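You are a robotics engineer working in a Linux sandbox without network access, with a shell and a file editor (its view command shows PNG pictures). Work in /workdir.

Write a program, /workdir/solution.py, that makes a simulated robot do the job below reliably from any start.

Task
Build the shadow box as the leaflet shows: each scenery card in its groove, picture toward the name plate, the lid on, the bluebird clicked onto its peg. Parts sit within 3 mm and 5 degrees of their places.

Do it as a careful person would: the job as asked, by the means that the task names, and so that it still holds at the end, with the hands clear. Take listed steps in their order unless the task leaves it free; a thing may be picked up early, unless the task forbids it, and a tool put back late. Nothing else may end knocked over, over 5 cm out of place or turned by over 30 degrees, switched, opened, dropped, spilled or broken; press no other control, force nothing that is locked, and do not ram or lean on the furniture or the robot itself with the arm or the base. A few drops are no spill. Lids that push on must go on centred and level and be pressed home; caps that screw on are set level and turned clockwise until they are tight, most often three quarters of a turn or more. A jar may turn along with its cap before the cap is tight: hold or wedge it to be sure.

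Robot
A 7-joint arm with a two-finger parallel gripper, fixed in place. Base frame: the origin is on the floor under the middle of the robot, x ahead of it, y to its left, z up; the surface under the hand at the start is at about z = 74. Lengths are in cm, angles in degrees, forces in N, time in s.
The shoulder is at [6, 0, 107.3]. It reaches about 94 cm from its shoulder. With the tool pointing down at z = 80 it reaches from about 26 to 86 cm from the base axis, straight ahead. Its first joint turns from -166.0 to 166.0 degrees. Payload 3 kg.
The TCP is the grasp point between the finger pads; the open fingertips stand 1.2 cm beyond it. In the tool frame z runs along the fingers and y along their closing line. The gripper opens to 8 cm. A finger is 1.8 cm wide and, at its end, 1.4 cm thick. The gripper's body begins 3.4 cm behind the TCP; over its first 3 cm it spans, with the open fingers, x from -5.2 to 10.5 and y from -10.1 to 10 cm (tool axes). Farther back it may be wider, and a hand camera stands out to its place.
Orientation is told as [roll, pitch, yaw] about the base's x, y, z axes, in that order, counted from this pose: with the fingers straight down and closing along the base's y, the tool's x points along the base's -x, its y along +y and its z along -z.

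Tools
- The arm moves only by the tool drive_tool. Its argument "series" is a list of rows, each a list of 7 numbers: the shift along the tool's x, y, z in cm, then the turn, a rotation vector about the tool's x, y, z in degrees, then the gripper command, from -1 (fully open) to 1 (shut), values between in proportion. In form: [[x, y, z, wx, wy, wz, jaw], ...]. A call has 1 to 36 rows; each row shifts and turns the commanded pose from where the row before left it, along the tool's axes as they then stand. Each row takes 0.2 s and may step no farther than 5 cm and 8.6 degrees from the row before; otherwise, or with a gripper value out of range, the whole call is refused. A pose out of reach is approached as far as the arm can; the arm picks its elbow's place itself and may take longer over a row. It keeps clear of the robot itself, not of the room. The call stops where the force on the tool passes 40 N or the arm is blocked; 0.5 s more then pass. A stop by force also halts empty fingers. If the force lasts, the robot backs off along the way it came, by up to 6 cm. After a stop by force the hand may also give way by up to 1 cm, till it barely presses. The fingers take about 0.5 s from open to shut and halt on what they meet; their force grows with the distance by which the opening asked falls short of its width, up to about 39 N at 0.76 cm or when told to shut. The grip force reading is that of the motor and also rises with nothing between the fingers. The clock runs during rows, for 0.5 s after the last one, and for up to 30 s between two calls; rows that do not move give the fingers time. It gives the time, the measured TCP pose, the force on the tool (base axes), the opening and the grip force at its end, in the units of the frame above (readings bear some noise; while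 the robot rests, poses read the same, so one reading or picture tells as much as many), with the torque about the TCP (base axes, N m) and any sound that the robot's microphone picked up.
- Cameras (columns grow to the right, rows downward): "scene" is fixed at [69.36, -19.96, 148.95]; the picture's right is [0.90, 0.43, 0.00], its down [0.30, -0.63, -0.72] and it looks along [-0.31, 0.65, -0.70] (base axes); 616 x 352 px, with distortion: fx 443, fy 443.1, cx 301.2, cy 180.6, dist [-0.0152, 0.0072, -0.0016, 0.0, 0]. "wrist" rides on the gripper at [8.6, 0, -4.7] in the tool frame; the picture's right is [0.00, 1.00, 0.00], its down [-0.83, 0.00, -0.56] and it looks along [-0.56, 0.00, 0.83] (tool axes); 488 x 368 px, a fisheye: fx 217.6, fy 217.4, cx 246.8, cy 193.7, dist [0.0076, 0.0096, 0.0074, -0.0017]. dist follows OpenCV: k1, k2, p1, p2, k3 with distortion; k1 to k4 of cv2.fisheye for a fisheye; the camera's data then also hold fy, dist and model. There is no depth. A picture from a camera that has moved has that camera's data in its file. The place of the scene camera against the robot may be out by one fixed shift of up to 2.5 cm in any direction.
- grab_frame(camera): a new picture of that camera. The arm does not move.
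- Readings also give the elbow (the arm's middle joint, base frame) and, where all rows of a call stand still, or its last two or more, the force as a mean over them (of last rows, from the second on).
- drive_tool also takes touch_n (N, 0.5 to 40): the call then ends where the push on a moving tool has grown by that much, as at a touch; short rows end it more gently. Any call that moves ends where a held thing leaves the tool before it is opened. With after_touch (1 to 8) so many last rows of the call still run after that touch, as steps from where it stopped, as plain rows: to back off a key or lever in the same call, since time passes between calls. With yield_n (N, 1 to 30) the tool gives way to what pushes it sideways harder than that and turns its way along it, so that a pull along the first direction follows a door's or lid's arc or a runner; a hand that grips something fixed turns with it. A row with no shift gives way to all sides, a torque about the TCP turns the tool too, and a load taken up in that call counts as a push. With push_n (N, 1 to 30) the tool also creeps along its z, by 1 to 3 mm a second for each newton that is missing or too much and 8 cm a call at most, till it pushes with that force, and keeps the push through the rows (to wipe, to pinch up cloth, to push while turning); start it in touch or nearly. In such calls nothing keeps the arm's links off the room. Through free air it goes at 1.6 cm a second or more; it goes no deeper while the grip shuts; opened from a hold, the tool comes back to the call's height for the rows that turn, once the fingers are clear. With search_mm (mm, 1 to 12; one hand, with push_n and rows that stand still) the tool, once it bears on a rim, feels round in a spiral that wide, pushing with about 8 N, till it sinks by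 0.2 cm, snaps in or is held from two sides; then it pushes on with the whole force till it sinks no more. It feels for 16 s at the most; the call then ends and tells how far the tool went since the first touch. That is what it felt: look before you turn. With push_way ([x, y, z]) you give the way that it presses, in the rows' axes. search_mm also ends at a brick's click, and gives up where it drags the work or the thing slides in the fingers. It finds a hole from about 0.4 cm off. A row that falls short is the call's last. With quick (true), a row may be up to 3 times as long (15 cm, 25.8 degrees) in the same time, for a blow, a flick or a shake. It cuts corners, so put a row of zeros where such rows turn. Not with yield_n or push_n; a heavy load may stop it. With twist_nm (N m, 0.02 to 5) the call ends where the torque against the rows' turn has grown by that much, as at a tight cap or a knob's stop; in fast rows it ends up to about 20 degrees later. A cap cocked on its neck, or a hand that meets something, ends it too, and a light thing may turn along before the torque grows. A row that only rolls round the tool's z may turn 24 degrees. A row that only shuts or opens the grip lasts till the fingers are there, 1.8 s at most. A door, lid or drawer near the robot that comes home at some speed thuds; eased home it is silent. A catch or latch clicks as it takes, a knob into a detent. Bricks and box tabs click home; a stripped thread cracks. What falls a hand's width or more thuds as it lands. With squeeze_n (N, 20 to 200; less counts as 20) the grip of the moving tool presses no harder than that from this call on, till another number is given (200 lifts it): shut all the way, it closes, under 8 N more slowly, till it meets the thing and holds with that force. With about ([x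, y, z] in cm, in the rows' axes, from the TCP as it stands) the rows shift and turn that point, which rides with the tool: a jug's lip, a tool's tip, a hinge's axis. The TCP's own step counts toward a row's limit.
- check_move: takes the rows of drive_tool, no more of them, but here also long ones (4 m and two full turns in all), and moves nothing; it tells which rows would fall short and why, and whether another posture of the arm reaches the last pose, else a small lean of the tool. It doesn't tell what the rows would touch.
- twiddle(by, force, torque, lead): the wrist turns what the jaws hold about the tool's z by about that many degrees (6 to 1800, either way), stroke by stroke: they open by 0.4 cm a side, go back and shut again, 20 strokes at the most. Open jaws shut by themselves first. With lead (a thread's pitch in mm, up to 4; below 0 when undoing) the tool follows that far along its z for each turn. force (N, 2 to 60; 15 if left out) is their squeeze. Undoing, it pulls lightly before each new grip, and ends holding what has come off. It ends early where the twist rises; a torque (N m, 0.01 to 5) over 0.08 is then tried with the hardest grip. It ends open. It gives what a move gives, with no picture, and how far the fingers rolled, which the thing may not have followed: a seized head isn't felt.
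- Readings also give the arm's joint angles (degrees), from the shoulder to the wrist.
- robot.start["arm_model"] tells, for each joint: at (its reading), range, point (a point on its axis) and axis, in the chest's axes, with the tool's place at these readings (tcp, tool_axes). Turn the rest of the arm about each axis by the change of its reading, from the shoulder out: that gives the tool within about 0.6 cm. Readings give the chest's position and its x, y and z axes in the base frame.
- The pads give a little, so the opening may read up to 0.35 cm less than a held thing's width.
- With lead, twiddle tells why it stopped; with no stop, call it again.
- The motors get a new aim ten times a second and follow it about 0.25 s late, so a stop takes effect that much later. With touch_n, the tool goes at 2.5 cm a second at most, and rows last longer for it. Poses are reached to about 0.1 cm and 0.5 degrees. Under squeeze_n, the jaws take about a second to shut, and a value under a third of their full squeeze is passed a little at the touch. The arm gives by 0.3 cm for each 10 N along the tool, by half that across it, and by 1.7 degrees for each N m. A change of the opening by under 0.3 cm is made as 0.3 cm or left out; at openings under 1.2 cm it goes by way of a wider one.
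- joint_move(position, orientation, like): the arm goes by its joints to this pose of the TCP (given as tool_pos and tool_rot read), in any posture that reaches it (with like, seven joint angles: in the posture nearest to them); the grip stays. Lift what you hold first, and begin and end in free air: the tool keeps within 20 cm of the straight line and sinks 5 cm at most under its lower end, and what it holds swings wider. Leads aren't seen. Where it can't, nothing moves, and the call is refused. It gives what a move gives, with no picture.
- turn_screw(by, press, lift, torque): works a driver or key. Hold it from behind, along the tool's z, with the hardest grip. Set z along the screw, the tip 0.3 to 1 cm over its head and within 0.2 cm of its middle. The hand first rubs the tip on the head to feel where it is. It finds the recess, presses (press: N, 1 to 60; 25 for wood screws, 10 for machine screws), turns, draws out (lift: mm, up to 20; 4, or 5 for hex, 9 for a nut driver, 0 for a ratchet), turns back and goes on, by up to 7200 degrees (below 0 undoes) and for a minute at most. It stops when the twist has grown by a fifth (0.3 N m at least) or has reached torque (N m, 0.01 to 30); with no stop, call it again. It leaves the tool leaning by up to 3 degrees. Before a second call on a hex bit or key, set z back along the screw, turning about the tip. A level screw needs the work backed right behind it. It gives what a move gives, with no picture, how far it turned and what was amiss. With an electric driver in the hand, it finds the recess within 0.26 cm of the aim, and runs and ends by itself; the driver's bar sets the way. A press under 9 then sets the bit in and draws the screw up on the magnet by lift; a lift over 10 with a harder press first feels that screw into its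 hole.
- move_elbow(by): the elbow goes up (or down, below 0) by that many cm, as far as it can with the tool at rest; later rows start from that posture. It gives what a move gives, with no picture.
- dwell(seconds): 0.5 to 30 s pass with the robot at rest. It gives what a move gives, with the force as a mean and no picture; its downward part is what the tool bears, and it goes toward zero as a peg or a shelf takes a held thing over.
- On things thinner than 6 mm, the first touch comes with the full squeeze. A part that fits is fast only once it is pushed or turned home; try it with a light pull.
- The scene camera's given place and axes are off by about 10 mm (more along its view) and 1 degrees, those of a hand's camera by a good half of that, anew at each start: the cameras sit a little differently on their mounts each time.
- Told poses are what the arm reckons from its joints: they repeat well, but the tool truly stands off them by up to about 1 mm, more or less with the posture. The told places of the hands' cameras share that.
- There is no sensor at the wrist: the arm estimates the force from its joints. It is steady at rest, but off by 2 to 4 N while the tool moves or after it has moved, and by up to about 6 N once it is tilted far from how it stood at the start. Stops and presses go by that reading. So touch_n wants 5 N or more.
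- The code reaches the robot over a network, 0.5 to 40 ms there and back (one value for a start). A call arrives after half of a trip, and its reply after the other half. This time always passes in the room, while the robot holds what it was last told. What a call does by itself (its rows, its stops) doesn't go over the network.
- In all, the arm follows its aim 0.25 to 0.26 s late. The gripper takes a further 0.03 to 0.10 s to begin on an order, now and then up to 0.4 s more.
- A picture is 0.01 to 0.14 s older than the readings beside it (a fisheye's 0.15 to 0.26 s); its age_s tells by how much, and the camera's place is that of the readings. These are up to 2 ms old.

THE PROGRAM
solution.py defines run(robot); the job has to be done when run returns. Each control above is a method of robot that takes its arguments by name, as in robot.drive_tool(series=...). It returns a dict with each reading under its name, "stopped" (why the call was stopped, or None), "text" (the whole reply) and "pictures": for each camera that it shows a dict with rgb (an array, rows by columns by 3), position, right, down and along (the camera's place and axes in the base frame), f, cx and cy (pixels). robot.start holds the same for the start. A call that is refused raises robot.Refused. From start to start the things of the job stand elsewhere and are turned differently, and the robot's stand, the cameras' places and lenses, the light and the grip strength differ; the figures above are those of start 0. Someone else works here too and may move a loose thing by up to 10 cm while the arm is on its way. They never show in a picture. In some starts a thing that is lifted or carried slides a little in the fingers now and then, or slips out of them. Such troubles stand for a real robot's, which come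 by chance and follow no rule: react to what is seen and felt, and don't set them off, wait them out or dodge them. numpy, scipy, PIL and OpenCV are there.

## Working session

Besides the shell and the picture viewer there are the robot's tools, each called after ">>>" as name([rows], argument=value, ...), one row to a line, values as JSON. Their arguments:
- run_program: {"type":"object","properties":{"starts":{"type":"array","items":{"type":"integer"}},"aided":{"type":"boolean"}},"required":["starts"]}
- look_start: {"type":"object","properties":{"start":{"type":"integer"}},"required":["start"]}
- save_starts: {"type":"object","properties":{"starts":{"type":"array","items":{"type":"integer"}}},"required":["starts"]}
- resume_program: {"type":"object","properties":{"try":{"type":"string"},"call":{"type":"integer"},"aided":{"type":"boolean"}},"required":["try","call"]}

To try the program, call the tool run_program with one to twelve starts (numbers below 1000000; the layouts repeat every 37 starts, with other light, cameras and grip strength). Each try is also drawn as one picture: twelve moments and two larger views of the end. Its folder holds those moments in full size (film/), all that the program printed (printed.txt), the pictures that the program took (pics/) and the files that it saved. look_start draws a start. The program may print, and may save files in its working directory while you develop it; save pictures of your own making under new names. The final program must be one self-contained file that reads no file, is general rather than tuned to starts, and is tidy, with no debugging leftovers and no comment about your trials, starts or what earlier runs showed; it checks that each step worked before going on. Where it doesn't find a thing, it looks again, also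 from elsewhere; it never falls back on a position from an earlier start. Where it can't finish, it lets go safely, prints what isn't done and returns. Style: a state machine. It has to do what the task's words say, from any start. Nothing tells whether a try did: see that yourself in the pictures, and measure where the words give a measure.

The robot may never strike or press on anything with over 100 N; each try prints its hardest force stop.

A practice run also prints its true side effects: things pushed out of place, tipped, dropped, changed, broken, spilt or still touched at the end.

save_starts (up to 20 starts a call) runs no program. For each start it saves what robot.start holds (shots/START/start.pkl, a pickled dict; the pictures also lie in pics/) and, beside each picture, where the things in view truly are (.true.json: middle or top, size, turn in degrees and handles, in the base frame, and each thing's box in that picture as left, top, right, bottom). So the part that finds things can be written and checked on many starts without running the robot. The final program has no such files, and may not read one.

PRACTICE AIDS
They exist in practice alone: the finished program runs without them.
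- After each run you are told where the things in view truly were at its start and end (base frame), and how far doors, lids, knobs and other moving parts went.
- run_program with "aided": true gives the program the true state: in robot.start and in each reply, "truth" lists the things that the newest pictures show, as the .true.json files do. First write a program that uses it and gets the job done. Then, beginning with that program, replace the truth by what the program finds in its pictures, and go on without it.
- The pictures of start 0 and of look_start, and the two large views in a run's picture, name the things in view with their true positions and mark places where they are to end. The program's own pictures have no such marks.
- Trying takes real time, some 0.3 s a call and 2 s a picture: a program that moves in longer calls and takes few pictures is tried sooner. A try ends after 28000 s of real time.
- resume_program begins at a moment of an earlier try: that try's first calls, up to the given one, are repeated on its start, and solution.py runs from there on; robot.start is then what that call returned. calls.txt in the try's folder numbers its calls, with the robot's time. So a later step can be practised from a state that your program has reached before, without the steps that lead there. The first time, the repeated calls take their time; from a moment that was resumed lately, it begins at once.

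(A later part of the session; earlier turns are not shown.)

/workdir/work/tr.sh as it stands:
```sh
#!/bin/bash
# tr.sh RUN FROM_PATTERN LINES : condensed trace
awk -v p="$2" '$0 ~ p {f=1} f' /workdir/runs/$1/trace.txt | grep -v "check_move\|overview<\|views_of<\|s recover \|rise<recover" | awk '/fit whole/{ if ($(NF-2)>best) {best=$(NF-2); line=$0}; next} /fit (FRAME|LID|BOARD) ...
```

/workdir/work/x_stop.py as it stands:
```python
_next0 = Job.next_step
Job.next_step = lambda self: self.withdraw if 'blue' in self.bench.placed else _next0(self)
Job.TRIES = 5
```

```bash
cd /workdir && work/build.sh /workdir/work/x_stop.py && cat src/75_grips.py
```

```text
2544 solution.py


# ---------------------------------------------------------------- grips

LID_GRIP = shift(z=2.65)
BIRD_GRIP = shift(z=2.5)
CARD_FACES = (0.06, 0.4)  # the widths that the fingers may read on a card
SHUT = 0.03  # under this width the fingers hold nothing
NARROW = 1.25  # an opening at which the fingers fit between two other cards
OVERHANG = 2.4  # how far a flat card has to jut out over the table's edge for a finger to get under it

# On a card in its stand, ever further from the plain grip: tip in the stand, way off centre, lean of the hand.
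STAND_GRIPS = ((0, 0, 0), (0, 4, 12), (0, 4.5, 20), (0, 5.2, 32), (1.2, 5.4, 33), (2.2, 5.6, 34))

CARD_EDGES = (0, 90, -90, 180)
# For each skew of the fingers to a card's faces: how far the lower pad reaches past the card's edge.
SKEWS = {0: 1.8, 15: 1.7, 25: 1.55, 35: 1.4, 45: 1.15}

Grip = namedtuple("Grip", "cost tool held opening width edge", defaults=[None])


def plain_grip(spin):
    """Straight down on the middle of a card's upper edge."""
    return CARD_TOP @ shift(z=-0.7) @ turn(z=spin) @ FLIP


def spin_of(held):
    return 180 * (held[1, 1] < 0)


def centred(held):
    """A flat thing's pose in the tool's axes once the pads have centred it and turned it parallel to themselves."""
    x, z = (held[:3, k] * (1, 0, 1) for k in (0, 2))
    return pose(held[:3, 3] * (1, 0, 1), Rotation.from_matrix(np.c_[x, np.cross(z, x), z]).as_matrix())


def is_plain(held):
    """Whether a card hangs straight from the middle of its upper edge."""
    return lean_of(held @ FLIP) < 3 and abs(inverse(held)[0, 3]) < 1.0


def by_faces(held):
    return abs(held[1, 1]) > 0.7


def lowest(solids, place):
    return apply(place, corners_of(solids))[:, 2].min()


def beyond_mat(points, board):
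    """How far each of the points is outside the mat's edges."""
    return np.max(np.abs(apply(inverse(board), points)[:, :2]) - (BOARD_LENGTH / 2, BOARD_WIDTH / 2), axis=1)


def ground_under(points, board):
    """The level of the mat if any of the points is over it or nearly so, and else that of the table."""
    return board[2, 3] - BOARD_THICKNESS * (beyond_mat(points, board).min() > 0.4)


def card_edge(angle):
    """The edge that is turned this far from the upper one: its middle with z outward, its length, the way across."""
    length, across = (CARD_HEIGHT, CARD_WIDTH) if angle % 180 else (CARD_WIDTH, CARD_HEIGHT)
    return pose(CARD_MIDDLE) @ turn(y=angle) @ shift(z=across / 2), length, across


def next_regrip(held):
    """How to stand a card that is held like this, and the grip to slide to: corner by corner, toward the plain one."""
    def strain(angle):
        tool = inverse(held @ card_edge(angle)[0])
        return max(-2.5 - tool[2, 3], 0) + max(lean_of(tool @ FLIP) - 50, 0) / 10 + abs(angle) / 1000

    angle = min(CARD_EDGES, key=strain)
    edge, length, across = card_edge(angle)
    way = np.copysign(1, -angle if angle % 180 else inverse(held @ edge)[0, 3])
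    corner = edge @ shift(x=way * (length / 2 - 1.2), z=-0.9) @ turn(y=way * 45) @ turn(z=spin_of(held)) @ FLIP
    return shift(z=across) @ inverse(edge), corner if angle else plain_grip(spin_of(held))


def face_grips(colour, card):
    """Ways to take a loose card by its faces at an edge, the best first.

    The fingers may come at a skew from the side that looks up. As they rise, the card swings in between them.
    """
    side, grips = 1 if card[2, 1] > 0 else -1, []
    for angle, skew, lean, offset in product(CARD_EDGES, SKEWS, (0, 15, -15, 30, -30, 45, -45), (0, 0.5, -0.5, 1, -1)):
        if lean * offset < 0:
            continue
        edge, length, _ = card_edge(angle)
        cos, sin, depth = np.cos(np.radians(skew)), np.sin(np.radians(skew)), SKEWS[skew]
        if skew and colour != "blue":
            depth = ((CARD_STILE if angle else CARD_RAIL) - 0.2) * cos - CARD_THICKNESS / 2 * sin
        width, swing = (depth * sin + CARD_THICKNESS) / cos, turn(x=-side * skew)
        cost = skew / 15 + abs(lean) / 15 + 2 * abs(offset) + abs(angle) / 25
        for opening, spin in product((max(2.4, width + 1.2),) if skew else (2.4, NARROW), (0, 180)):
            tool = (card @ edge @ shift(offset * (length / 2 - 1.1), -side * CARD_THICKNESS / 2) @ swing
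                    @ shift(0, side * width / 2, -depth / 2) @ turn(y=lean) @ shift(z=1.2 - depth / 2)
                    @ turn(z=spin) @ FLIP)
            held, tilt = centred(inverse(tool) @ card @ edge @ swing @ inverse(edge)), lean_of(tool @ FLIP)
            if tilt < 76:
                strain = max(tilt - 45, 0) / 20 + (opening == NARROW) / 2
                grips.append(Grip(cost + strain, tool, held, opening, width, angle))
    return sorted(grips, key=lambda grip: grip.cost)


def before_edge(card, grip):
    """The tool's pose from which the fingers slide onto the card, along its faces."""
    return pose(0.8 * (card @ card_edge(grip.edge)[0])[:3, 2]) @ grip.tool


def swing_path(card, grip):
    """The tool's poses while the card swings in between the fingers, about the edge across from them."""
    foot = (card @ card_edge(grip.edge + 180)[0])[:3, 3]
    spin = rotation_vector((grip.tool @ grip.held @ inverse(card))[:3, :3])
    return [pose(foot + rotation(share * spin) @ (grip.tool[:3, 3] - foot) + 0.5 * share * UP, grip.tool[:3, :3])
            for share in (0.25, 0.5, 0.75, 1)]


def laid_flat(card, board):
    """The card's pose once it has sunk down on the mat."""
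    normal = card[:3, 1] * np.sign(card[2, 1])
    axes = Rotation.align_vectors([UP], [normal])[0].as_matrix() @ card[:3, :3]
    return pose((*apply(card, CARD_MIDDLE)[:2], board[2, 3] + CARD_THICKNESS / 2), axes) @ pose(-CARD_MIDDLE)


def ways_to_edge(card, table):
    """Pairs of shifts, first along the table and then on, after which a flat card juts out over the table's edge."""
    out = apply(inverse(table) @ card, card_solid(CARDS[0]).corners)[:, 1].min() + OVERHANG
    for aside, share in product(sorted(range(-44, 45, 4), key=abs), (0, 0.5, 1)):
        yield pose(share * aside * table[:3, 0]), pose(aside * table[:3, 0] - out * table[:3, 1])


def tipped_off(card, board, table):
    """A flat card tips down onto the table's edge once its middle is past the mat's."""
    hinge, middle = board @ shift(y=-BOARD_WIDTH / 2), apply(card, CARD_MIDDLE)
    past, short = -apply(inverse(hinge), middle)[1], apply(inverse(table), middle)[1]
    slope = np.degrees(np.arctan2(BOARD_THICKNESS, past + short)) * (past > 0)
    return hinge @ turn(x=slope) @ inverse(hinge) @ card


def border_pinches(colour, card, board):
    """Ways to pinch a border of a lying card, one finger outside it and one in the window; the best first."""
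    sites = [((x, 0, z), 0, CARD_STILE) for x in (-6, 6) for z in (2.6, 3.8, 5, 6.2, 7.4)]
    sites += [((x, 0, z), 2, CARD_RAIL) for x in (-4, -2, 0, 1.2, 4) for z in (0.65, 9.35)]
    normal, solids, grips = card[:3, 1] * np.sign(card[2, 1]), pierced_card(colour), []
    for (site, axis, width), lean, level in product(sites, (0, 20, -20, 35, -35, 45, -45), (True, False)):
        slope = np.degrees(np.arcsin(min(abs(card[2, axis]), 1)))
        if slope > 22 if level else not 12 < slope < 60:
            continue
        closing = unit(card[:3, axis] * (1, 1, not level))
        down = rotation(lean * closing) @ unit(closing * closing[2] - UP)
        along = np.cross(closing, down)
        slant = np.degrees(np.arcsin(along @ normal))
        tip = 1.2 * down - 0.9 * along * np.clip(slant / 10, -1, 1)
        tool = pose(apply(card, site) - tip - 0.7 * normal, np.c_[along, closing, down])
        opening = width + 0.7
        tips = apply(tool, grid((-0.9, 0.9), (-opening / 2 - 1.4, opening / 2 + 1.4), 1.2))
        raised = max(ground_under(tips, board) - tips[:, 2].min(), 0)
        tool = shift(z=raised) @ tool
        if abs(slant) < 50 and raised < 0.75 and gap(finger_solids(opening), tool, solids, card) > 0.15:
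            cost = abs(slant) / 15 + abs(lean) / 40 + norm(site - CARD_MIDDLE) / 3 + 2 * raised
            grips += [Grip(cost, T, inverse(T) @ card, opening, width) for T in (tool, tool @ turn(z=180))]
    return sorted(grips, key=lambda grip: grip.cost)


def perches(frame, card):
    """Where a card could lie across the frame's walls, with the same face up as now."""
    lying = turn(x=90) @ turn(z=180 * (card[2, 1] < 0)) @ pose(-CARD_MIDDLE)
    return [frame @ turn(z=end) @ shift(y=y, z=FRAME_HEIGHT + CARD_THICKNESS / 2) @ lying
            for y in (-5.1, -2.5, 0, 2.5) for end in (0, 180)]


def resting(bird, held):
    """The held bird's pose, raised or lowered until it or a finger is just over level zero."""
    fingers = lowest(finger_solids(7.5), bird @ inverse(held))
    return shift(z=-min(lowest(BIRD.solids, bird) - 0.1, fingers - 0.2)) @ bird


def standing(held, most):
    """The most upright rest that the hand can give the bird, from which it rocks onto its base; or None."""
    for tilt in sorted(range(-most, most + 1, 2), key=abs):
        bird = resting(turn(x=tilt), held)
        tool = bird @ inverse(held)
        if lowest(PALM + WRIST, tool) > 0.6 and lean_of(tool @ FLIP) < 60:
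            return bird
    return None


def bird_pinches(bird, board, askew=False):
    """Ways to take the bird: along its own axes if it lies, or askew to them.

    A hand that leans toward the head and pinches beak and tail can stand it up; any other can only move it.
    """
    along = unit(bird[:3, 0] * (1, 1, 0))
    head = np.cross(along, UP) * np.copysign(1, np.cross(along, UP) @ bird[:3, 2])
    kinds = [((0, 0, BIRD_TIPS), along, head, 7.5, (4.0, 5.2)), ((-0.3, 0, 1.5), head, along, 6.6, (2.4, 4.1))]
    if askew:
        kinds = [((0, 0, 2.0), rotation(angle * UP) @ head, rotation(angle * UP) @ along, 7.5, (1.0, 5.5))
                 for angle in range(0, 360, 10)]
    for middle, closing, toward, opening, widths in kinds:
        middle = apply(bird, middle)
        for lean, side in product((0, 15, 28, 36, 44) if askew else (-30, -15, 0, 15, 22, 28, 36, 44), (1, -1)):
            down = -np.cos(np.radians(lean)) * UP - np.sin(np.radians(lean)) * toward
            axes = np.c_[np.cross(side * closing, down), side * closing, down]
            tips = apply(pose(middle, axes), grid((-0.9, 0.9), np.linspace(-1, 1, 9) * (opening / 2 + 1.4), 1.2))
            height = max(ground_under(tips, board) + 0.22 - tips[:, 2].min(), 0.5)
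            tool = pose(middle + height * UP, axes)
            overlap = BIRD_THICKNESS / 2 - height + np.abs(axes[2, ::2]) @ (0.9, 1.2)
            if overlap > 0.5 and lowest(PALM + WRIST, tool) > board[2, 3] + 0.6:
                held = inverse(tool) @ bird
                rest = None if askew else standing(held, 18)
                cost = (abs(lean) / 30 if rest is None else lean_of(rest) / 20 - 6) - 2 * min(overlap, 1.1)
                yield Grip(cost + 4 * abs((closing @ along) * (closing @ head)), tool, held, opening, widths)
```

>>> run_program(starts=[3006], aided=true)

```text
start 3006: the program ran to its end; ended at 106 s after 56 calls; force stops 0; side effects: none; picture: runs/059_start3006/film.png
truly, at the start (base frame, cm): shadow box frame middle [28.1, 52.7, 80.7], turned -45.0 degrees; blue scenery card middle [10.9, 84.2, 79.9], turned -45.0 degrees; purple scenery card middle [12.2, 63.0, 79.9], turned -45.0 degrees; teal scenery card middle [0.9, 74.3, 79.9], turned -45.0 degrees; green scenery card middle [22.1, 72.8, 79.9], turned -45.0 degrees; brown scenery card middle [7.1, 57.9, 79.9], turned -45.0 degrees; yellow scenery card middle [5.9, 79.3, 79.9], turned -45.0 degrees; red scenery card middle [17.0, 67.8, 79.9], turned -45.0 degrees; shadow box lid middle [43.9, 38.8, 77.1], turned -45.0 degrees; wooden bluebird middle [28.2, 28.9, 75.6], turned -73.0 degrees; shadow box project board middle [27.7, 52.3, 75.2], turned -45.0 degrees
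truly, at the end (base frame, cm): shadow box frame middle [28.2, 52.8, 80.7], turned -45.0 degrees; blue scenery card middle [33.9, 58.4, 81.5], turned -45.0 degrees; purple scenery card middle [12.2, 63.0, 79.9], turned -45.0 degrees; teal scenery card middle [0.9, 74.3, 79.9], turned -45.0 degrees; green scenery card middle [22.1, 72.8, 79.9], turned -45.0 degrees; brown scenery card middle [7.1, 57.9, 79.9], turned -45.0 degrees; yellow scenery card middle [5.9, 79.3, 79.9], turned -45.0 degrees; red scenery card middle [17.0, 67.8, 79.9], turned -45.0 degrees; shadow box lid middle [43.9, 38.8, 77.1], turned -45.0 degrees; wooden bluebird middle [28.2, 28.9, 75.6], turned -73.0 degrees; shadow box project board middle [27.7, 52.3, 75.2], turned -45.0 degrees; shadow box leaflet middle [54.9, 67.7, 87.3], turned -50.0 degrees
Not done: purple, teal, green, brown, yellow, red, lid, bird
SETBACKS [] heard []
cpu 10 s, calls 56, views 16
```

```bash
cd /workdir && work/tr.sh 059_start3006 "pick_card" 40; cat > solution.py <<'E'
def run(robot):
    s = robot.start
    print({k: s[k] for k in ("time_s", "tool_pos", "tool_rot", "contact_force", "moment", "width", "grasp_force", "stopped", "joint angles")})
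    robot.grab_frame(camera="wrist"); robot.grab_frame(camera="scene")
E
```

```text
== [1] pick_card blue @22
#23 44s rise<untwist<pick_card 8r  p[12.77, 55.79, 110.86] r[13.4, -29.8, 84.0] F[-2.1, 1.3, -1.3] w8.01 q7 16.4  
#24 49s swing_to<untwist<pick_card 0r {'position': [21.96195851180803, 46.632884954314015, 110.81395734513664], 'orientation': [0, 0, 54.715449094007624], 'like': [71.11544909400763, 10, 0, 105, 0, 65
#26 52s pick_card 13r  p[9.02, 76.7, 92.54] r[0.0, -12.0, 134.4] F[-1.9, 1.6, 0.9] w8.01 q7 -49.1  
#28 53s pick_card 4r  p[11.9, 79.61, 91.56] r[-0.1, -12.0, 134.9] F[-0.7, 0.8, 0.1] w8.01 q7 -51.4  
  fit blue v[11, 12] pick_card at [10.81 84.29 74.93] yaw -45.19 lean 0.04 moved [-0.1   0.07  0.12  3.96 -0.01  0.08] score 0.70 n 424
  fit blue v[11, 12] pick_card at [10.81 84.28 74.93] yaw -45.20 lean 0.03 moved [-0.1   0.07  0.12  1.97 -0.01  0.07] score 0.71 n 424
  fit blue v[11, 12] pick_card at [10.81 84.29 74.94] yaw -45.19 lean 0.01 moved [-0.1   0.08  0.13  0.01 -0.01  0.08] score 0.71 n 424
  fit blue v[11, 12] pick_card at [10.73 84.31 74.9 ] yaw -45.31 lean 0.44 moved [-0.17  0.04  0.08 -2.44  0.   -0.04] score 0.66 n 424
  fit blue v[11, 12] pick_card at [10.8  84.11 74.78] yaw -46.45 lean 0.33 moved [ 0.02 -0.06 -0.03 -3.67  0.01 -1.18] score 0.41 n 424
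#30 55s take<pick_card 6r  p[13.68, 81.5, 87.73] r[-0.1, -12.0, 134.9] F[-3.5, 0.6, 0.1] w2.4 q7 -52.7  
#31 57s feel<take<pick_card 7r {t: 8.0} p[13.57, 81.4, 84.55] r[-0.1, -12.0, 134.9] F[-1.1, -0.2, 0.6] w2.4 q7 -53.0  
#32 60s grip<take<pick_card 7r {sq: 20} p[13.59, 81.4, 84.54] r[-0.1, -12.0, 134.9] F[-1.6, -0.2, 0.6] w0.79 q7 -53.0  
#33 62s grip<shut_on<take 7r {sq: 20} p[13.6, 81.4, 84.55] r[-0.1, -12.0, 134.9] F[-1.0, 0.4, 0.7] w0.15 q7 -53.0  
#34 64s grip<shut_on<take 5r {sq: 200} p[13.6, 81.4, 84.55] r[-0.1, -12.0, 134.9] F[-1.0, 0.5, 0.8] w0.15 q7 -53.0  
#35 66s pick_card 7r  p[13.6, 81.38, 86.75] r[-0.1, -12.0, 134.9] F[-3.2, 2.6, 0.1] w0.15 q7 -52.7  
== [2] slot_card blue @35
== [3] regrip_card blue @35
#37 70s regrip_card 15r  p[0.62, 67.16, 88.49] r[0.1, -12.0, 149.4] F[-2.2, 1.8, 1.3] w0.15 q7 -59.1  
#38 74s feel<regrip_card 19r {t: 8.0} p[0.67, 67.22, 84.55] r[0.1, -12.0, 149.4] F[-3.5, 0.4, -0.1] w0.15 q7 -59.0 TOUCH@17
#39 75s feel<regrip_card 6r {t: 8.0} p[0.64, 67.17, 84.55] r[0.1, -12.0, 149.3] F[-3.5, -0.3, -0.2] w0.15 q7 -58.9 TOUCH@3
#40 77s grip<let_go<regrip_card 5r {sq: 200} p[0.63, 67.18, 84.55] r[0.1, -12.0, 149.3] F[-3.3, -0.5, -1.1] w1.25 q7 -58.9  
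#41 79s regrip_card 7r  p[-2.81, 69.2, 84.13] r[0.0, 0.0, 149.7] F[-2.5, 1.1, 0.1] w1.25 q7 -47.1  
#42 81s grip<shut_on<regrip_card 7r {sq: 20} p[-2.81, 69.2, 84.14] r[0.0, 0.0, 149.7] F[-2.4, 0.7, 0.0] w0.2 q7 -47.2  
#43 83s grip<shut_on<regrip_card 5r {sq: 200} p[-2.81, 69.2, 84.14] r[0.0, 0.0, 149.7] F[-2.4, 0.9, 0.2] w0.2 q7 -47.2  
== [4] slot_card blue @43
#44 87s slot_card 17r  p[31.06, 61.24, 98.8] r[0.1, -0.3, 134.8] F[-1.8, 1.1, -0.1] w0.2 q7 -66.7  
  fit FRAME v[13] fit_frame<track_frame<slot_card at [28.73 53.36 74.98] yaw -45.02 lean 0.03 moved [ 0.    0.    0.01  0.01 -0.02  0.01] score 0.70 n 1616
  fit held v[13] fit_line<fit_held_card<fit_held_card at [30.93 61.24 89.49] yaw -45.06 lean 0.50 moved [-0.   -0.02  0.   -0.21 -0.    0.1 ] score 0.70 n 239
  fit held v[13] fit_line<fit_held_card<fit_held_card at [30.93 61.24 89.59] yaw -45.02 lean 0.44 moved [-0.   -0.    0.    0.08 -0.    0.04] score 0.75 n 239
   HELD [-0.01 -0.02  0.1  -0.13  0.    0.14] 0.75
#46 88s slot_card 5r  p[34.59, 57.65, 98.32] r[-0.3, -7.9, 134.6] F[-1.0, 1.1, -0.6] w0.2 q7 -77.2  
  fit FRAME v[14] fit_frame<track_frame<slot_card at [28.75 53.38 74.96] yaw -45.07 lean 0.03 moved [ 0.    0.   -0.   -0.   -0.02  0.01] score 0.84 n 1233
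#48 91s feel<slot_card 11r {t: 10} p[34.63, 57.73, 95.77] r[-0.3, -7.9, 134.6] F[-1.7, 3.5, 0.3] w0.2 q7 -77.5  
#49 94s feel<slot_card 9r {t: 10} p[34.03, 58.3, 94.57] r[-0.1, 0.1, 134.8] F[1.0, 0.0, -0.9] w0.2 q7 -69.8  
#50 98s feel<slot_card 19r {t: 10} p[33.86, 58.49, 85.9] r[0.0, 0.1, 134.9] F[-3.3, -0.2, 0.1] w0.2 q7 -70.0  
#51 100s grip<let_go<slot_card 5r {sq: 200} p[33.79, 58.48, 85.91] r[0.0, 0.1, 134.9] F[-3.2, 0.0, -0.6] w1.21 q7 -69.9  
#52 102s rise<slot_card 8r  p[33.81, 58.51, 93.97] r[0.0, 0.1, 134.9] F[-0.1, 0.7, 0.1] w1.21 q7 -69.7  
== [5] check_card blue @52
#53 103s check_card 4r  p[29.58, 54.23, 93.95] r[0.0, 0.1, 134.9] F[-0.5, 2.3, -0.2] w1.21 q7 -67.5  
```

>>> resume_program(try="058_start3006", call=41, aided=true)

```text
start 3006: the program ran to its end; ended at 88 s after 2 calls; force stops 0; side effects: none; picture: runs/060_start3006/film.png
truly, at the start (base frame, cm): shadow box frame middle [28.1, 52.7, 80.7], turned -45.0 degrees; blue scenery card middle [10.9, 84.2, 79.9], turned -45.0 degrees; purple scenery card middle [12.2, 63.0, 79.9], turned -45.0 degrees; teal scenery card middle [0.9, 74.3, 79.9], turned -45.0 degrees; green scenery card middle [22.1, 72.8, 79.9], turned -45.0 degrees; brown scenery card middle [7.1, 57.9, 79.9], turned -45.0 degrees; yellow scenery card middle [5.9, 79.3, 79.9], turned -45.0 degrees; red scenery card middle [17.0, 67.8, 79.9], turned -45.0 degrees; shadow box lid middle [43.9, 38.8, 77.1], turned -45.0 degrees; wooden bluebird middle [28.2, 28.9, 75.6], turned -73.0 degrees; shadow box project board middle [27.7, 52.3, 75.2], turned -45.0 degrees
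truly, at the end (base frame, cm): shadow box frame middle [28.1, 52.7, 80.7], turned -45.0 degrees; blue scenery card middle [-2.9, 69.0, 79.9], turned -31.0 degrees; purple scenery card middle [12.2, 63.0, 79.9], turned -45.0 degrees; teal scenery card middle [0.9, 74.3, 79.9], turned -45.0 degrees; green scenery card middle [22.1, 72.8, 79.9], turned -45.0 degrees; brown scenery card middle [7.1, 57.9, 79.9], turned -45.0 degrees; yellow scenery card middle [5.9, 79.3, 79.9], turned -45.0 degrees; red scenery card middle [17.0, 67.8, 79.9], turned -45.0 degrees; shadow box lid middle [43.9, 38.8, 77.1], turned -45.0 degrees; wooden bluebird middle [28.2, 28.9, 75.6], turned -73.0 degrees; shadow box project board middle [27.7, 52.3, 75.2], turned -45.0 degrees
{'time_s': 88.0, 'tool_pos': [-2.74, 69.17, 84.14], 'tool_rot': [0.2, -0.2, 149.8], 'contact_force': [0.3, 0.3, -0.2], 'moment': [0.03, -0.1, 0.2], 'width': 1.25, 'grasp_force': 0.0, 'stopped': None, 'joint angles': [89.1, 42.6, 9.6, 91.1, -8.5, 47.0, -47.8]}
```

>>> resume_program(try="058_start3006", call=42, aided=true)

```text
start 3006: the program ran to its end; ended at 89 s after 2 calls; force stops 1, the hardest at 40 N; side effects: scene sky is still touched; picture: runs/061_start3006/film.png
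truly, at the start (base frame, cm): shadow box frame middle [28.1, 52.7, 80.7], turned -45.0 degrees; blue scenery card middle [10.9, 84.2, 79.9], turned -45.0 degrees; purple scenery card middle [12.2, 63.0, 79.9], turned -45.0 degrees; teal scenery card middle [0.9, 74.3, 79.9], turned -45.0 degrees; green scenery card middle [22.1, 72.8, 79.9], turned -45.0 degrees; brown scenery card middle [7.1, 57.9, 79.9], turned -45.0 degrees; yellow scenery card middle [5.9, 79.3, 79.9], turned -45.0 degrees; red scenery card middle [17.0, 67.8, 79.9], turned -45.0 degrees; shadow box lid middle [43.9, 38.8, 77.1], turned -45.0 degrees; wooden bluebird middle [28.2, 28.9, 75.6], turned -73.0 degrees; shadow box project board middle [27.7, 52.3, 75.2], turned -45.0 degrees
truly, at the end (base frame, cm): shadow box frame middle [28.1, 52.7, 80.7], turned -45.0 degrees; blue scenery card middle [-2.8, 69.2, 79.9], turned -30.0 degrees; purple scenery card middle [12.2, 63.0, 79.9], turned -45.0 degrees; teal scenery card middle [0.9, 74.3, 79.9], turned -45.0 degrees; green scenery card middle [22.1, 72.8, 79.9], turned -45.0 degrees; brown scenery card middle [7.1, 57.9, 79.9], turned -45.0 degrees; yellow scenery card middle [5.9, 79.3, 79.9], turned -45.0 degrees; red scenery card middle [17.0, 67.8, 79.9], turned -45.0 degrees; shadow box lid middle [43.9, 38.8, 77.1], turned -45.0 degrees; wooden bluebird middle [28.2, 28.9, 75.6], turned -73.0 degrees; shadow box project board middle [27.7, 52.3, 75.2], turned -45.0 degrees
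{'time_s': 88.9, 'tool_pos': [-2.72, 69.18, 84.15], 'tool_rot': [0.1, -0.2, 149.8], 'contact_force': [0.5, 0.8, 0.6], 'moment': [-0.06, -0.01, 0.09], 'width': 0.2, 'grasp_force': 19.4, 'stopped': 'stopped in row 1: the force on the tool passed its limit at 40 N (the readings are from after the stop); the commanded pose is now the measured one', 'joint angles': [89.1, 42.6, 9.6, 91.1, -8.5, 47.0, -47.8]}
```

>>> resume_program(try="058_start3006", call=43, aided=true)

```text
start 3006: the program ran to its end; ended at 91 s after 2 calls; force stops 1, the hardest at 40 N; side effects: scene sky is still touched; picture: runs/062_start3006/film.png
truly, at the start (base frame, cm): shadow box frame middle [28.1, 52.7, 80.7], turned -45.0 degrees; blue scenery card middle [10.9, 84.2, 79.9], turned -45.0 degrees; purple scenery card middle [12.2, 63.0, 79.9], turned -45.0 degrees; teal scenery card middle [0.9, 74.3, 79.9], turned -45.0 degrees; green scenery card middle [22.1, 72.8, 79.9], turned -45.0 degrees; brown scenery card middle [7.1, 57.9, 79.9], turned -45.0 degrees; yellow scenery card middle [5.9, 79.3, 79.9], turned -45.0 degrees; red scenery card middle [17.0, 67.8, 79.9], turned -45.0 degrees; shadow box lid middle [43.9, 38.8, 77.1], turned -45.0 degrees; wooden bluebird middle [28.2, 28.9, 75.6], turned -73.0 degrees; shadow box project board middle [27.7, 52.3, 75.2], turned -45.0 degrees
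truly, at the end (base frame, cm): shadow box frame middle [28.1, 52.7, 80.7], turned -45.0 degrees; blue scenery card middle [-2.7, 69.5, 79.9], turned -30.0 degrees; purple scenery card middle [12.2, 63.0, 79.9], turned -45.0 degrees; teal scenery card middle [0.9, 74.3, 79.9], turned -45.0 degrees; green scenery card middle [22.1, 72.8, 79.9], turned -45.0 degrees; brown scenery card middle [7.1, 57.9, 79.9], turned -45.0 degrees; yellow scenery card middle [5.9, 79.3, 79.9], turned -45.0 degrees; red scenery card middle [17.0, 67.8, 79.9], turned -45.0 degrees; shadow box lid middle [43.9, 38.8, 77.1], turned -45.0 degrees; wooden bluebird middle [28.2, 28.9, 75.6], turned -73.0 degrees; shadow box project board middle [27.7, 52.3, 75.2], turned -45.0 degrees
{'time_s': 90.7, 'tool_pos': [-2.72, 69.18, 84.15], 'tool_rot': [0.1, -0.2, 149.8], 'contact_force': [0.4, 0.8, 0.0], 'moment': [-0.06, -0.03, 0.08], 'width': 1.41, 'grasp_force': 0.0, 'stopped': None, 'joint angles': [89.1, 42.6, 9.6, 91.1, -8.5, 47.0, -47.8]}
```

```bash
cd /workdir; sed -n 149,185p runs/058_start3006/calls.txt | awk '{printf "%s:%s:%s ", $1,$2,substr($4,1,5)}'; cat > solution.py <<'E'
def run(robot):
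    s = robot.start
    print(s["text"][:900])
    robot.grab_frame(camera="wrist"); robot.grab_frame(camera="scene")
E
sed -n 1,200p src/70_bench.py
```

```text
149:306.4:check 150:310.8:drive 151:312.4:drive 152:314.5:drive 153:316.1:drive 154:318.6:drive 155:321.7:drive 156:323.7:drive 157:325.2:drive 158:327.0:drive 159:328.5:check 160:334.6:drive 161:338.3:drive 162:339.3:drive 163:341.1:drive 164:343.2:drive 165:345.4:drive 166:346.9:drive 167:347.2:check 168:352.8:drive 169:356.4:drive 170:357.5:drive 171:359.2:drive 172:363.8:drive 173:365.3:drive 174:367.1:drive 175:370.0:drive 176:372.7:joint 177:373.8:drive 178:377.8:drive 179:377.8:grab_ 180:380.4:drive 181:380.4:grab_ 182:383.0:drive 183:383.0:grab_ 184:388.6:check 185:391.1:drive 

# ---------------------------------------------------------------- finding the things


def colours_at(views, points, screens=()):
    """The colours of those of the points that the views show."""
    seen = [view.sample(view.pixels(points[view.shows(points, screens)])) for view in views]
    return np.vstack([np.zeros((0, 3)), *seen])


def bird_paint(rgb):
    """Masks of what looks like the bird's blue and like its orange."""
    red, blue, _ = np.moveaxis(tint(rgb), -1, 0)
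    return (blue - red > 0.55) & (blue > 0.2), (red > 0.45) & (blue < -0.3) & (rgb[..., 0] > 110)


def face_costs(card, names, views, screens=(), leans=(0,)):
    """How unlike each of the named cards this upright one looks: as it is taken to stand, and turned round."""
    references = np.array([*(np.multiply(CARD_COLOURS[colour], 0.7) for colour in names), CARD_BACK])
    faces = []
    for side in (-1, 1):
        band = grid(np.arange(-6, 6.1, 0.5), side * 0.12, (9.0, 9.3, 9.6))
        ways = [apply(inverse(card), view.eye) - (0, 0, CARD_HEIGHT) for view in views]
        before = [view for view, way in zip(views, ways) if side * way[1] > 0.25 * norm(way)]
        samples = (colours_at(before, apply(card @ turn(x=lean), band), screens) for lean in leans)
        costs = [np.minimum(unlikeness(colours[:, None], references), 0.7).mean(0)
                 for colours in samples if len(colours) > 10]
        faces.append(np.min(costs, axis=0) if costs else np.zeros(len(references)))
    return np.array([faces[0][:-1] + faces[1][-1], faces[1][:-1] + faces[0][-1]])


def plate_forward(frame, views):
    """Of the frame's two possible ways round, the one where the name plate's brass shows between its dark ends."""
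    def contrast(place):
        strips = [colours_at(views, apply(place, grid(np.linspace(*xs, 6), (-9.8, -9.5, -9.2), 1.25)),
                             [(FRAME_WALLS, place)]) for xs in ((-3, 3), (-5.7, -4.3), (4.3, 5.7))]
        if min(map(len, strips)) < 10:
            return 0.0
        middle, *ends = (np.median(colours[:, :2]) for colours in strips)
        return np.log(middle / max(ends))

    if abs(contrast(frame) - contrast(frame @ turn(z=180))) < 0.2:
        raise Setback("the name plate is not in sight")
    return max((frame, frame @ turn(z=180)), key=contrast)


def turned_like(place, before):
    """Of a pose and its half turn, the one nearer to how the thing stood before."""
    return max((place, place @ turn(z=180)), key=lambda T: T[:3, 0] @ before[:3, 0])


class Bench:
    """What is known of the things on the table, and the ways of looking for them."""

    def __init__(self, robot, arm):
        self.robot, self.arm = robot, arm
        self.gains, self.mount = np.ones(3), np.eye(4)
        self.board = self.table = self.frame = self.lid = self.bird = None
        self.waiting = {}  # colour: pose on the board, of the cards that are in their stands
        self.fallen = {}  # colour: last known pose, of the cards that are loose
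        self.leads = []  # where to look for the bird, the likeliest place first
        self.placed = []  # the parts that are built in
        self.load, self.held = [], np.eye(4)  # the solids in the hand, and their pose in the tool's axes

    # ---- getting about

    def cards(self):
        """The poses of the cards that are neither in the frame nor in the hand."""
        return {**{colour: self.board @ place for colour, place in self.waiting.items()}, **self.fallen}

    def obstacles(self, *but):
        things = {colour: ([card_solid(colour)], place) for colour, place in self.cards().items()}
        things.update(stands=(STAND_BULK, self.board), frame=(FRAME_SHELL + self.slotted(), self.frame),
                      lid=(LID_BULK, self.lid), bird=(BIRD_BULK, self.bird))
        return [thing for name, thing in things.items() if name not in but and thing[1] is not None]

    def slotted(self):
        """The cards that are in the frame, in its axes."""
        return [card_solid(colour, y, FRAME_FLOOR) for colour, y in zip(CARDS, GROOVES) if colour in self.placed]

    def grounds(self):
        return [(BOARD_SLAB, self.board), (TABLE_TOP, self.table)]

    def over_ground(self, solids, place):
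        """The least gap between these solids and the mat or the table."""
        return min(gap(solids, place, *ground) for ground in self.grounds())

    def room(self, solids, place, *but):
        """The least gap between these solids and the known things."""
        return min(gap(solids, place, *thing) for thing in [*self.obstacles(*but), (KEEP_OUT, self.board)])

    def hand_room(self, width, tool, *but):
        """The same for the hand at this opening, with the end of the forearm."""
        knuckles = self.arm.knuckles(tool)
        clear = min(distance_to(solids, apply(inverse(place), knuckles))
                    for solids, place in [*self.obstacles(), *self.grounds(), (KEEP_OUT, self.board)])
        return min(self.room(whole_hand(width), tool, *but), clear - self.arm.KNUCKLE_RADIUS)

    def route(self, start, target):
        tops = [apply(place, corners_of(solids))[:, 2].max() for solids, place in self.obstacles()]
        hull = np.vstack([corners_of(whole_hand(8)), (0, 0, 3), *(apply(self.held, s.corners) for s in self.load)])
        return self.arm.route(start, target, max(self.board[2, 3] + FRAME_HEIGHT, *tops) + 2.5, hull)

    def go(self, target):
        """Takes the hand and its load to the target, over everything."""
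        route = self.route(self.arm.tool, target)
        if self.trespasses(route):
            raise Setback("the way leads too far from the board")
        self.arm.follow(route)

    def untwist(self):
        """Brings a twisted arm back to its usual posture, high over the board's near half."""
        arm, rest = self.arm, apply(self.board, (0, -8, 36))
        if arm.twisted:
            with suppress(Setback):
                arm.rise(max(rest[2] - arm.tool[2, 3], 1))
            if arm.tool[2, 3] < rest[2] - 8:
                raise Setback("the hand does not get clear")
            arm.swing_to(rest)

    def trespasses(self, route):
        return any(gap(whole_hand(8), T, KEEP_OUT, self.board) < -1 for T in route[len(route) // 3:])

    def can_go(self, *targets):
        starts = [self.arm.tool, *targets]
        route = [T for start, target in zip(starts, targets) for T in self.route(start, target)]
        return not self.trespasses(route) and self.arm.manages(route)

    def mat_spots(self, margin):
        """Places on the mat that are this far inside its edges."""
        x, y = BOARD_LENGTH / 2 - margin, BOARD_WIDTH / 2 - margin
        return [self.board @ pose(point) for point in grid(np.linspace(-x, x, 27), np.linspace(-y, y, 9), 0)]

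    # ---- pictures

    def look(self):
        view = View(self.robot.grab_frame(camera="wrist")["pictures"]["wrist"], self.gains)
        self.arm.steady(view.told)
        view.mount, tool = self.mount, self.arm.tool
        view.screens = [(finger_solids(self.arm.width, 0.3) + palm_solids(0.3), tool), (self.load, tool @ self.held)]
        return view

    def look_from(self, target):
        self.go(target)
        return self.look()

    def overview(self, spin):
        spots = list(apply(self.board, BOARD_THIRDS))
        if norm(spots[0] - self.arm.tool[:3, 3]) > norm(spots[2] - self.arm.tool[:3, 3]):
            spots.reverse()
        return [self.look_from(self.arm.gaze(spot, 38, spin)) for spot in spots]

    def sweep(self):
        """Pictures of the table to either side of the hand, and one from the fixed camera."""
        views = [View(self.robot.grab_frame(camera="scene")["pictures"]["scene"], self.gains)]
        first = pose(self.robot.start["tool_pos"]) @ shift(z=6)
        for sideways in (-30, 30):
            views.append(self.look_from(first @ pose(axes=self.arm.axes_at(first[:3, 3], 0, (sideways, -20, 0)))))
        return views

    def balance(self, views):
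        """Sets the colour gains so that the mat looks as it should."""
        colours = colours_at(views, apply(self.board, grid(np.arange(-40, 41), np.arange(-14, 15), 0)))
        blue = tint(colours) @ (-1, 1, 0)
        gains = MAT / np.median(colours[blue > np.median(blue)], axis=0)
        self.gains = self.gains * gains
        for view in views:
            view.rgb *= np.float32(gains)

    # ---- the board and the cards

    def find_board(self, views):
        rough = search_board(views)
        best = best_of(fit(BOARD, rough @ turn(z=flip), views, (2, 2, 0.01, 0.01, 0.01, 3), (10, 7, 5, 3, 2))
                       for flip in (0, 180))
        best = fit(BOARD, best.pose, views, (2, 2, 0.05, 0.05, 0.05, 3), (14, 10, 7, 5, 3, 2), (), MOUNT_LEEWAY)
        if best.score < 0.3:
            raise Setback("the board is not in sight")
        self.board, self.mount = upright(best.pose), views[0].mount

    def find_table(self, views):
        """If the table's near edge is not to be made out, the table counts as reaching far toward the robot."""
        seen = search_table_edge(views, self.board, self.obstacles())
        self.table = seen.pose @ shift(y=-30 * (seen.score < 0.16))

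    def track_board(self, views):
        def fitted(start):
            return fit(BOARD, start, views, (2, 2, 0.1, 0.1, 0.1, 3), (14, 10, 7, 5, 3, 2, 2), self.obstacles("stands"))

        seen = fitted(self.board)
        if seen.score < 0.6:
            seen = best_of([seen, fitted(seen.pose), fitted(turned_like(search_board(views), self.board))])
        self.board = upright(seen.pose)

    def sort_cards(self, colours, stands):
        """Tells which of these cards is in which of these stands."""
        cards = [self.board @ stand for stand in stands]
        middle = np.mean([apply(card, (0, -3, CARD_HEIGHT)) for card in cards], axis=0)
        views = [self.look_from(self.arm.gaze(middle, 30, 0, sideways, 30)) for sideways in (-12, 12)]
```

>>> resume_program(try="058_start3006", call=171, aided=true)

```text
start 3006: the program ran to its end; ended at 359 s after 2 calls; force stops 1, the hardest at 40 N; side effects: scene sky is still touched; picture: runs/063_start3006/film.png
truly, at the start (base frame, cm): shadow box frame middle [28.1, 52.7, 80.7], turned -45.0 degrees; blue scenery card middle [10.9, 84.2, 79.9], turned -45.0 degrees; purple scenery card middle [12.2, 63.0, 79.9], turned -45.0 degrees; teal scenery card middle [0.9, 74.3, 79.9], turned -45.0 degrees; green scenery card middle [22.1, 72.8, 79.9], turned -45.0 degrees; brown scenery card middle [7.1, 57.9, 79.9], turned -45.0 degrees; yellow scenery card middle [5.9, 79.3, 79.9], turned -45.0 degrees; red scenery card middle [17.0, 67.8, 79.9], turned -45.0 degrees; shadow box lid middle [43.9, 38.8, 77.1], turned -45.0 degrees; wooden bluebird middle [28.2, 28.9, 75.6], turned -73.0 degrees; shadow box project board middle [27.7, 52.3, 75.2], turned -45.0 degrees
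truly, at the end (base frame, cm): shadow box frame middle [28.1, 52.7, 80.7], turned -45.0 degrees; blue scenery card middle [24.5, 36.5, 81.4], turned 45.0 degrees; purple scenery card middle [12.2, 63.0, 79.9], turned -45.0 degrees; teal scenery card middle [0.9, 74.3, 79.9], turned -45.0 degrees; green scenery card middle [22.1, 72.8, 79.9], turned -45.0 degrees; brown scenery card middle [7.0, 57.9, 79.9], turned -45.0 degrees; yellow scenery card middle [5.9, 79.3, 79.9], turned -45.0 degrees; red scenery card middle [17.2, 67.9, 79.9], turned -45.0 degrees; shadow box lid middle [43.9, 38.8, 77.1], turned -45.0 degrees; wooden bluebird middle [28.1, 28.9, 75.6], turned -72.0 degrees; shadow box project board middle [27.7, 52.3, 75.2], turned -45.0 degrees; shadow box leaflet middle [54.9, 67.7, 87.3], turned -50.0 degrees
time_s: 359.2
tool_pos: [27.6, 33.82, 86.79]
tool_rot: [0.6, -44.9, 134.5]
contact_force: [-3.4, 0.3, -0.1]
mean force: [-3.55, 0.28, -0.11]
moment: [-0.06, -0.33, 0.05]
width: 1.21
grasp_force: 0.0
joint angles: [126.6, -74.2, -106.0, 152.0, -53.2, 38.9, -64.4]
elbow: [30.91, -20.2, 113.69]
joints allow a turn about the tool's z of: [260.0, -150.0]
chest position: [0.01, -0.0, 107.3]
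chest axes: [[1.0, 0.0, 0.0], [0.0, 1.0, 0.0], [0.0, 0.0, 1.0]]
stops so far: 1, the hardest at 40 N
```

>>> resume_program(try="058_start3006", call=172, aided=true)

```text
start 3006: the program ran to its end; ended at 364 s after 2 calls; force stops 0; side effects: scene sky is still touched; picture: runs/064_start3006/film.png
truly, at the start (base frame, cm): shadow box frame middle [28.1, 52.7, 80.7], turned -45.0 degrees; blue scenery card middle [10.9, 84.2, 79.9], turned -45.0 degrees; purple scenery card middle [12.2, 63.0, 79.9], turned -45.0 degrees; teal scenery card middle [0.9, 74.3, 79.9], turned -45.0 degrees; green scenery card middle [22.1, 72.8, 79.9], turned -45.0 degrees; brown scenery card middle [7.1, 57.9, 79.9], turned -45.0 degrees; yellow scenery card middle [5.9, 79.3, 79.9], turned -45.0 degrees; red scenery card middle [17.0, 67.8, 79.9], turned -45.0 degrees; shadow box lid middle [43.9, 38.8, 77.1], turned -45.0 degrees; wooden bluebird middle [28.2, 28.9, 75.6], turned -73.0 degrees; shadow box project board middle [27.7, 52.3, 75.2], turned -45.0 degrees
truly, at the end (base frame, cm): shadow box frame middle [28.1, 52.7, 80.7], turned -45.0 degrees; blue scenery card middle [24.5, 36.4, 81.4], turned 45.0 degrees; green scenery card middle [22.1, 72.8, 79.9], turned -45.0 degrees; brown scenery card middle [7.0, 57.9, 79.9], turned -45.0 degrees; shadow box lid middle [43.9, 38.8, 77.1], turned -45.0 degrees; wooden bluebird middle [28.1, 28.9, 75.6], turned -72.0 degrees; shadow box project board middle [27.7, 52.3, 75.2], turned -45.0 degrees; shadow box leaflet middle [54.9, 67.7, 87.3], turned -50.0 degrees
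time_s: 363.8
tool_pos: [22.24, 38.98, 86.88]
tool_rot: [0.2, 39.7, 134.8]
contact_force: [-1.8, 0.4, -1.3]
moment: [-0.18, -0.22, 0.22]
width: 1.21
grasp_force: 0.0
joint angles: [142.2, 26.6, -62.2, 138.0, -11.3, 52.9, -48.2]
elbow: [-3.4, 16.51, 133.8]
out of reach, approached as far as the arm can: row 11 (row 11: the arm would meet the robot's body; short by 0.5 cm and 5.0 degrees)
joints allow a turn about the tool's z of: [0.0, -170.0]
chest position: [0.01, -0.0, 107.3]
chest axes: [[1.0, 0.0001, 0.0], [-0.0001, 1.0, 0.0001], [0.0, -0.0001, 1.0]]
stops so far: 1, the hardest at 40 N
```

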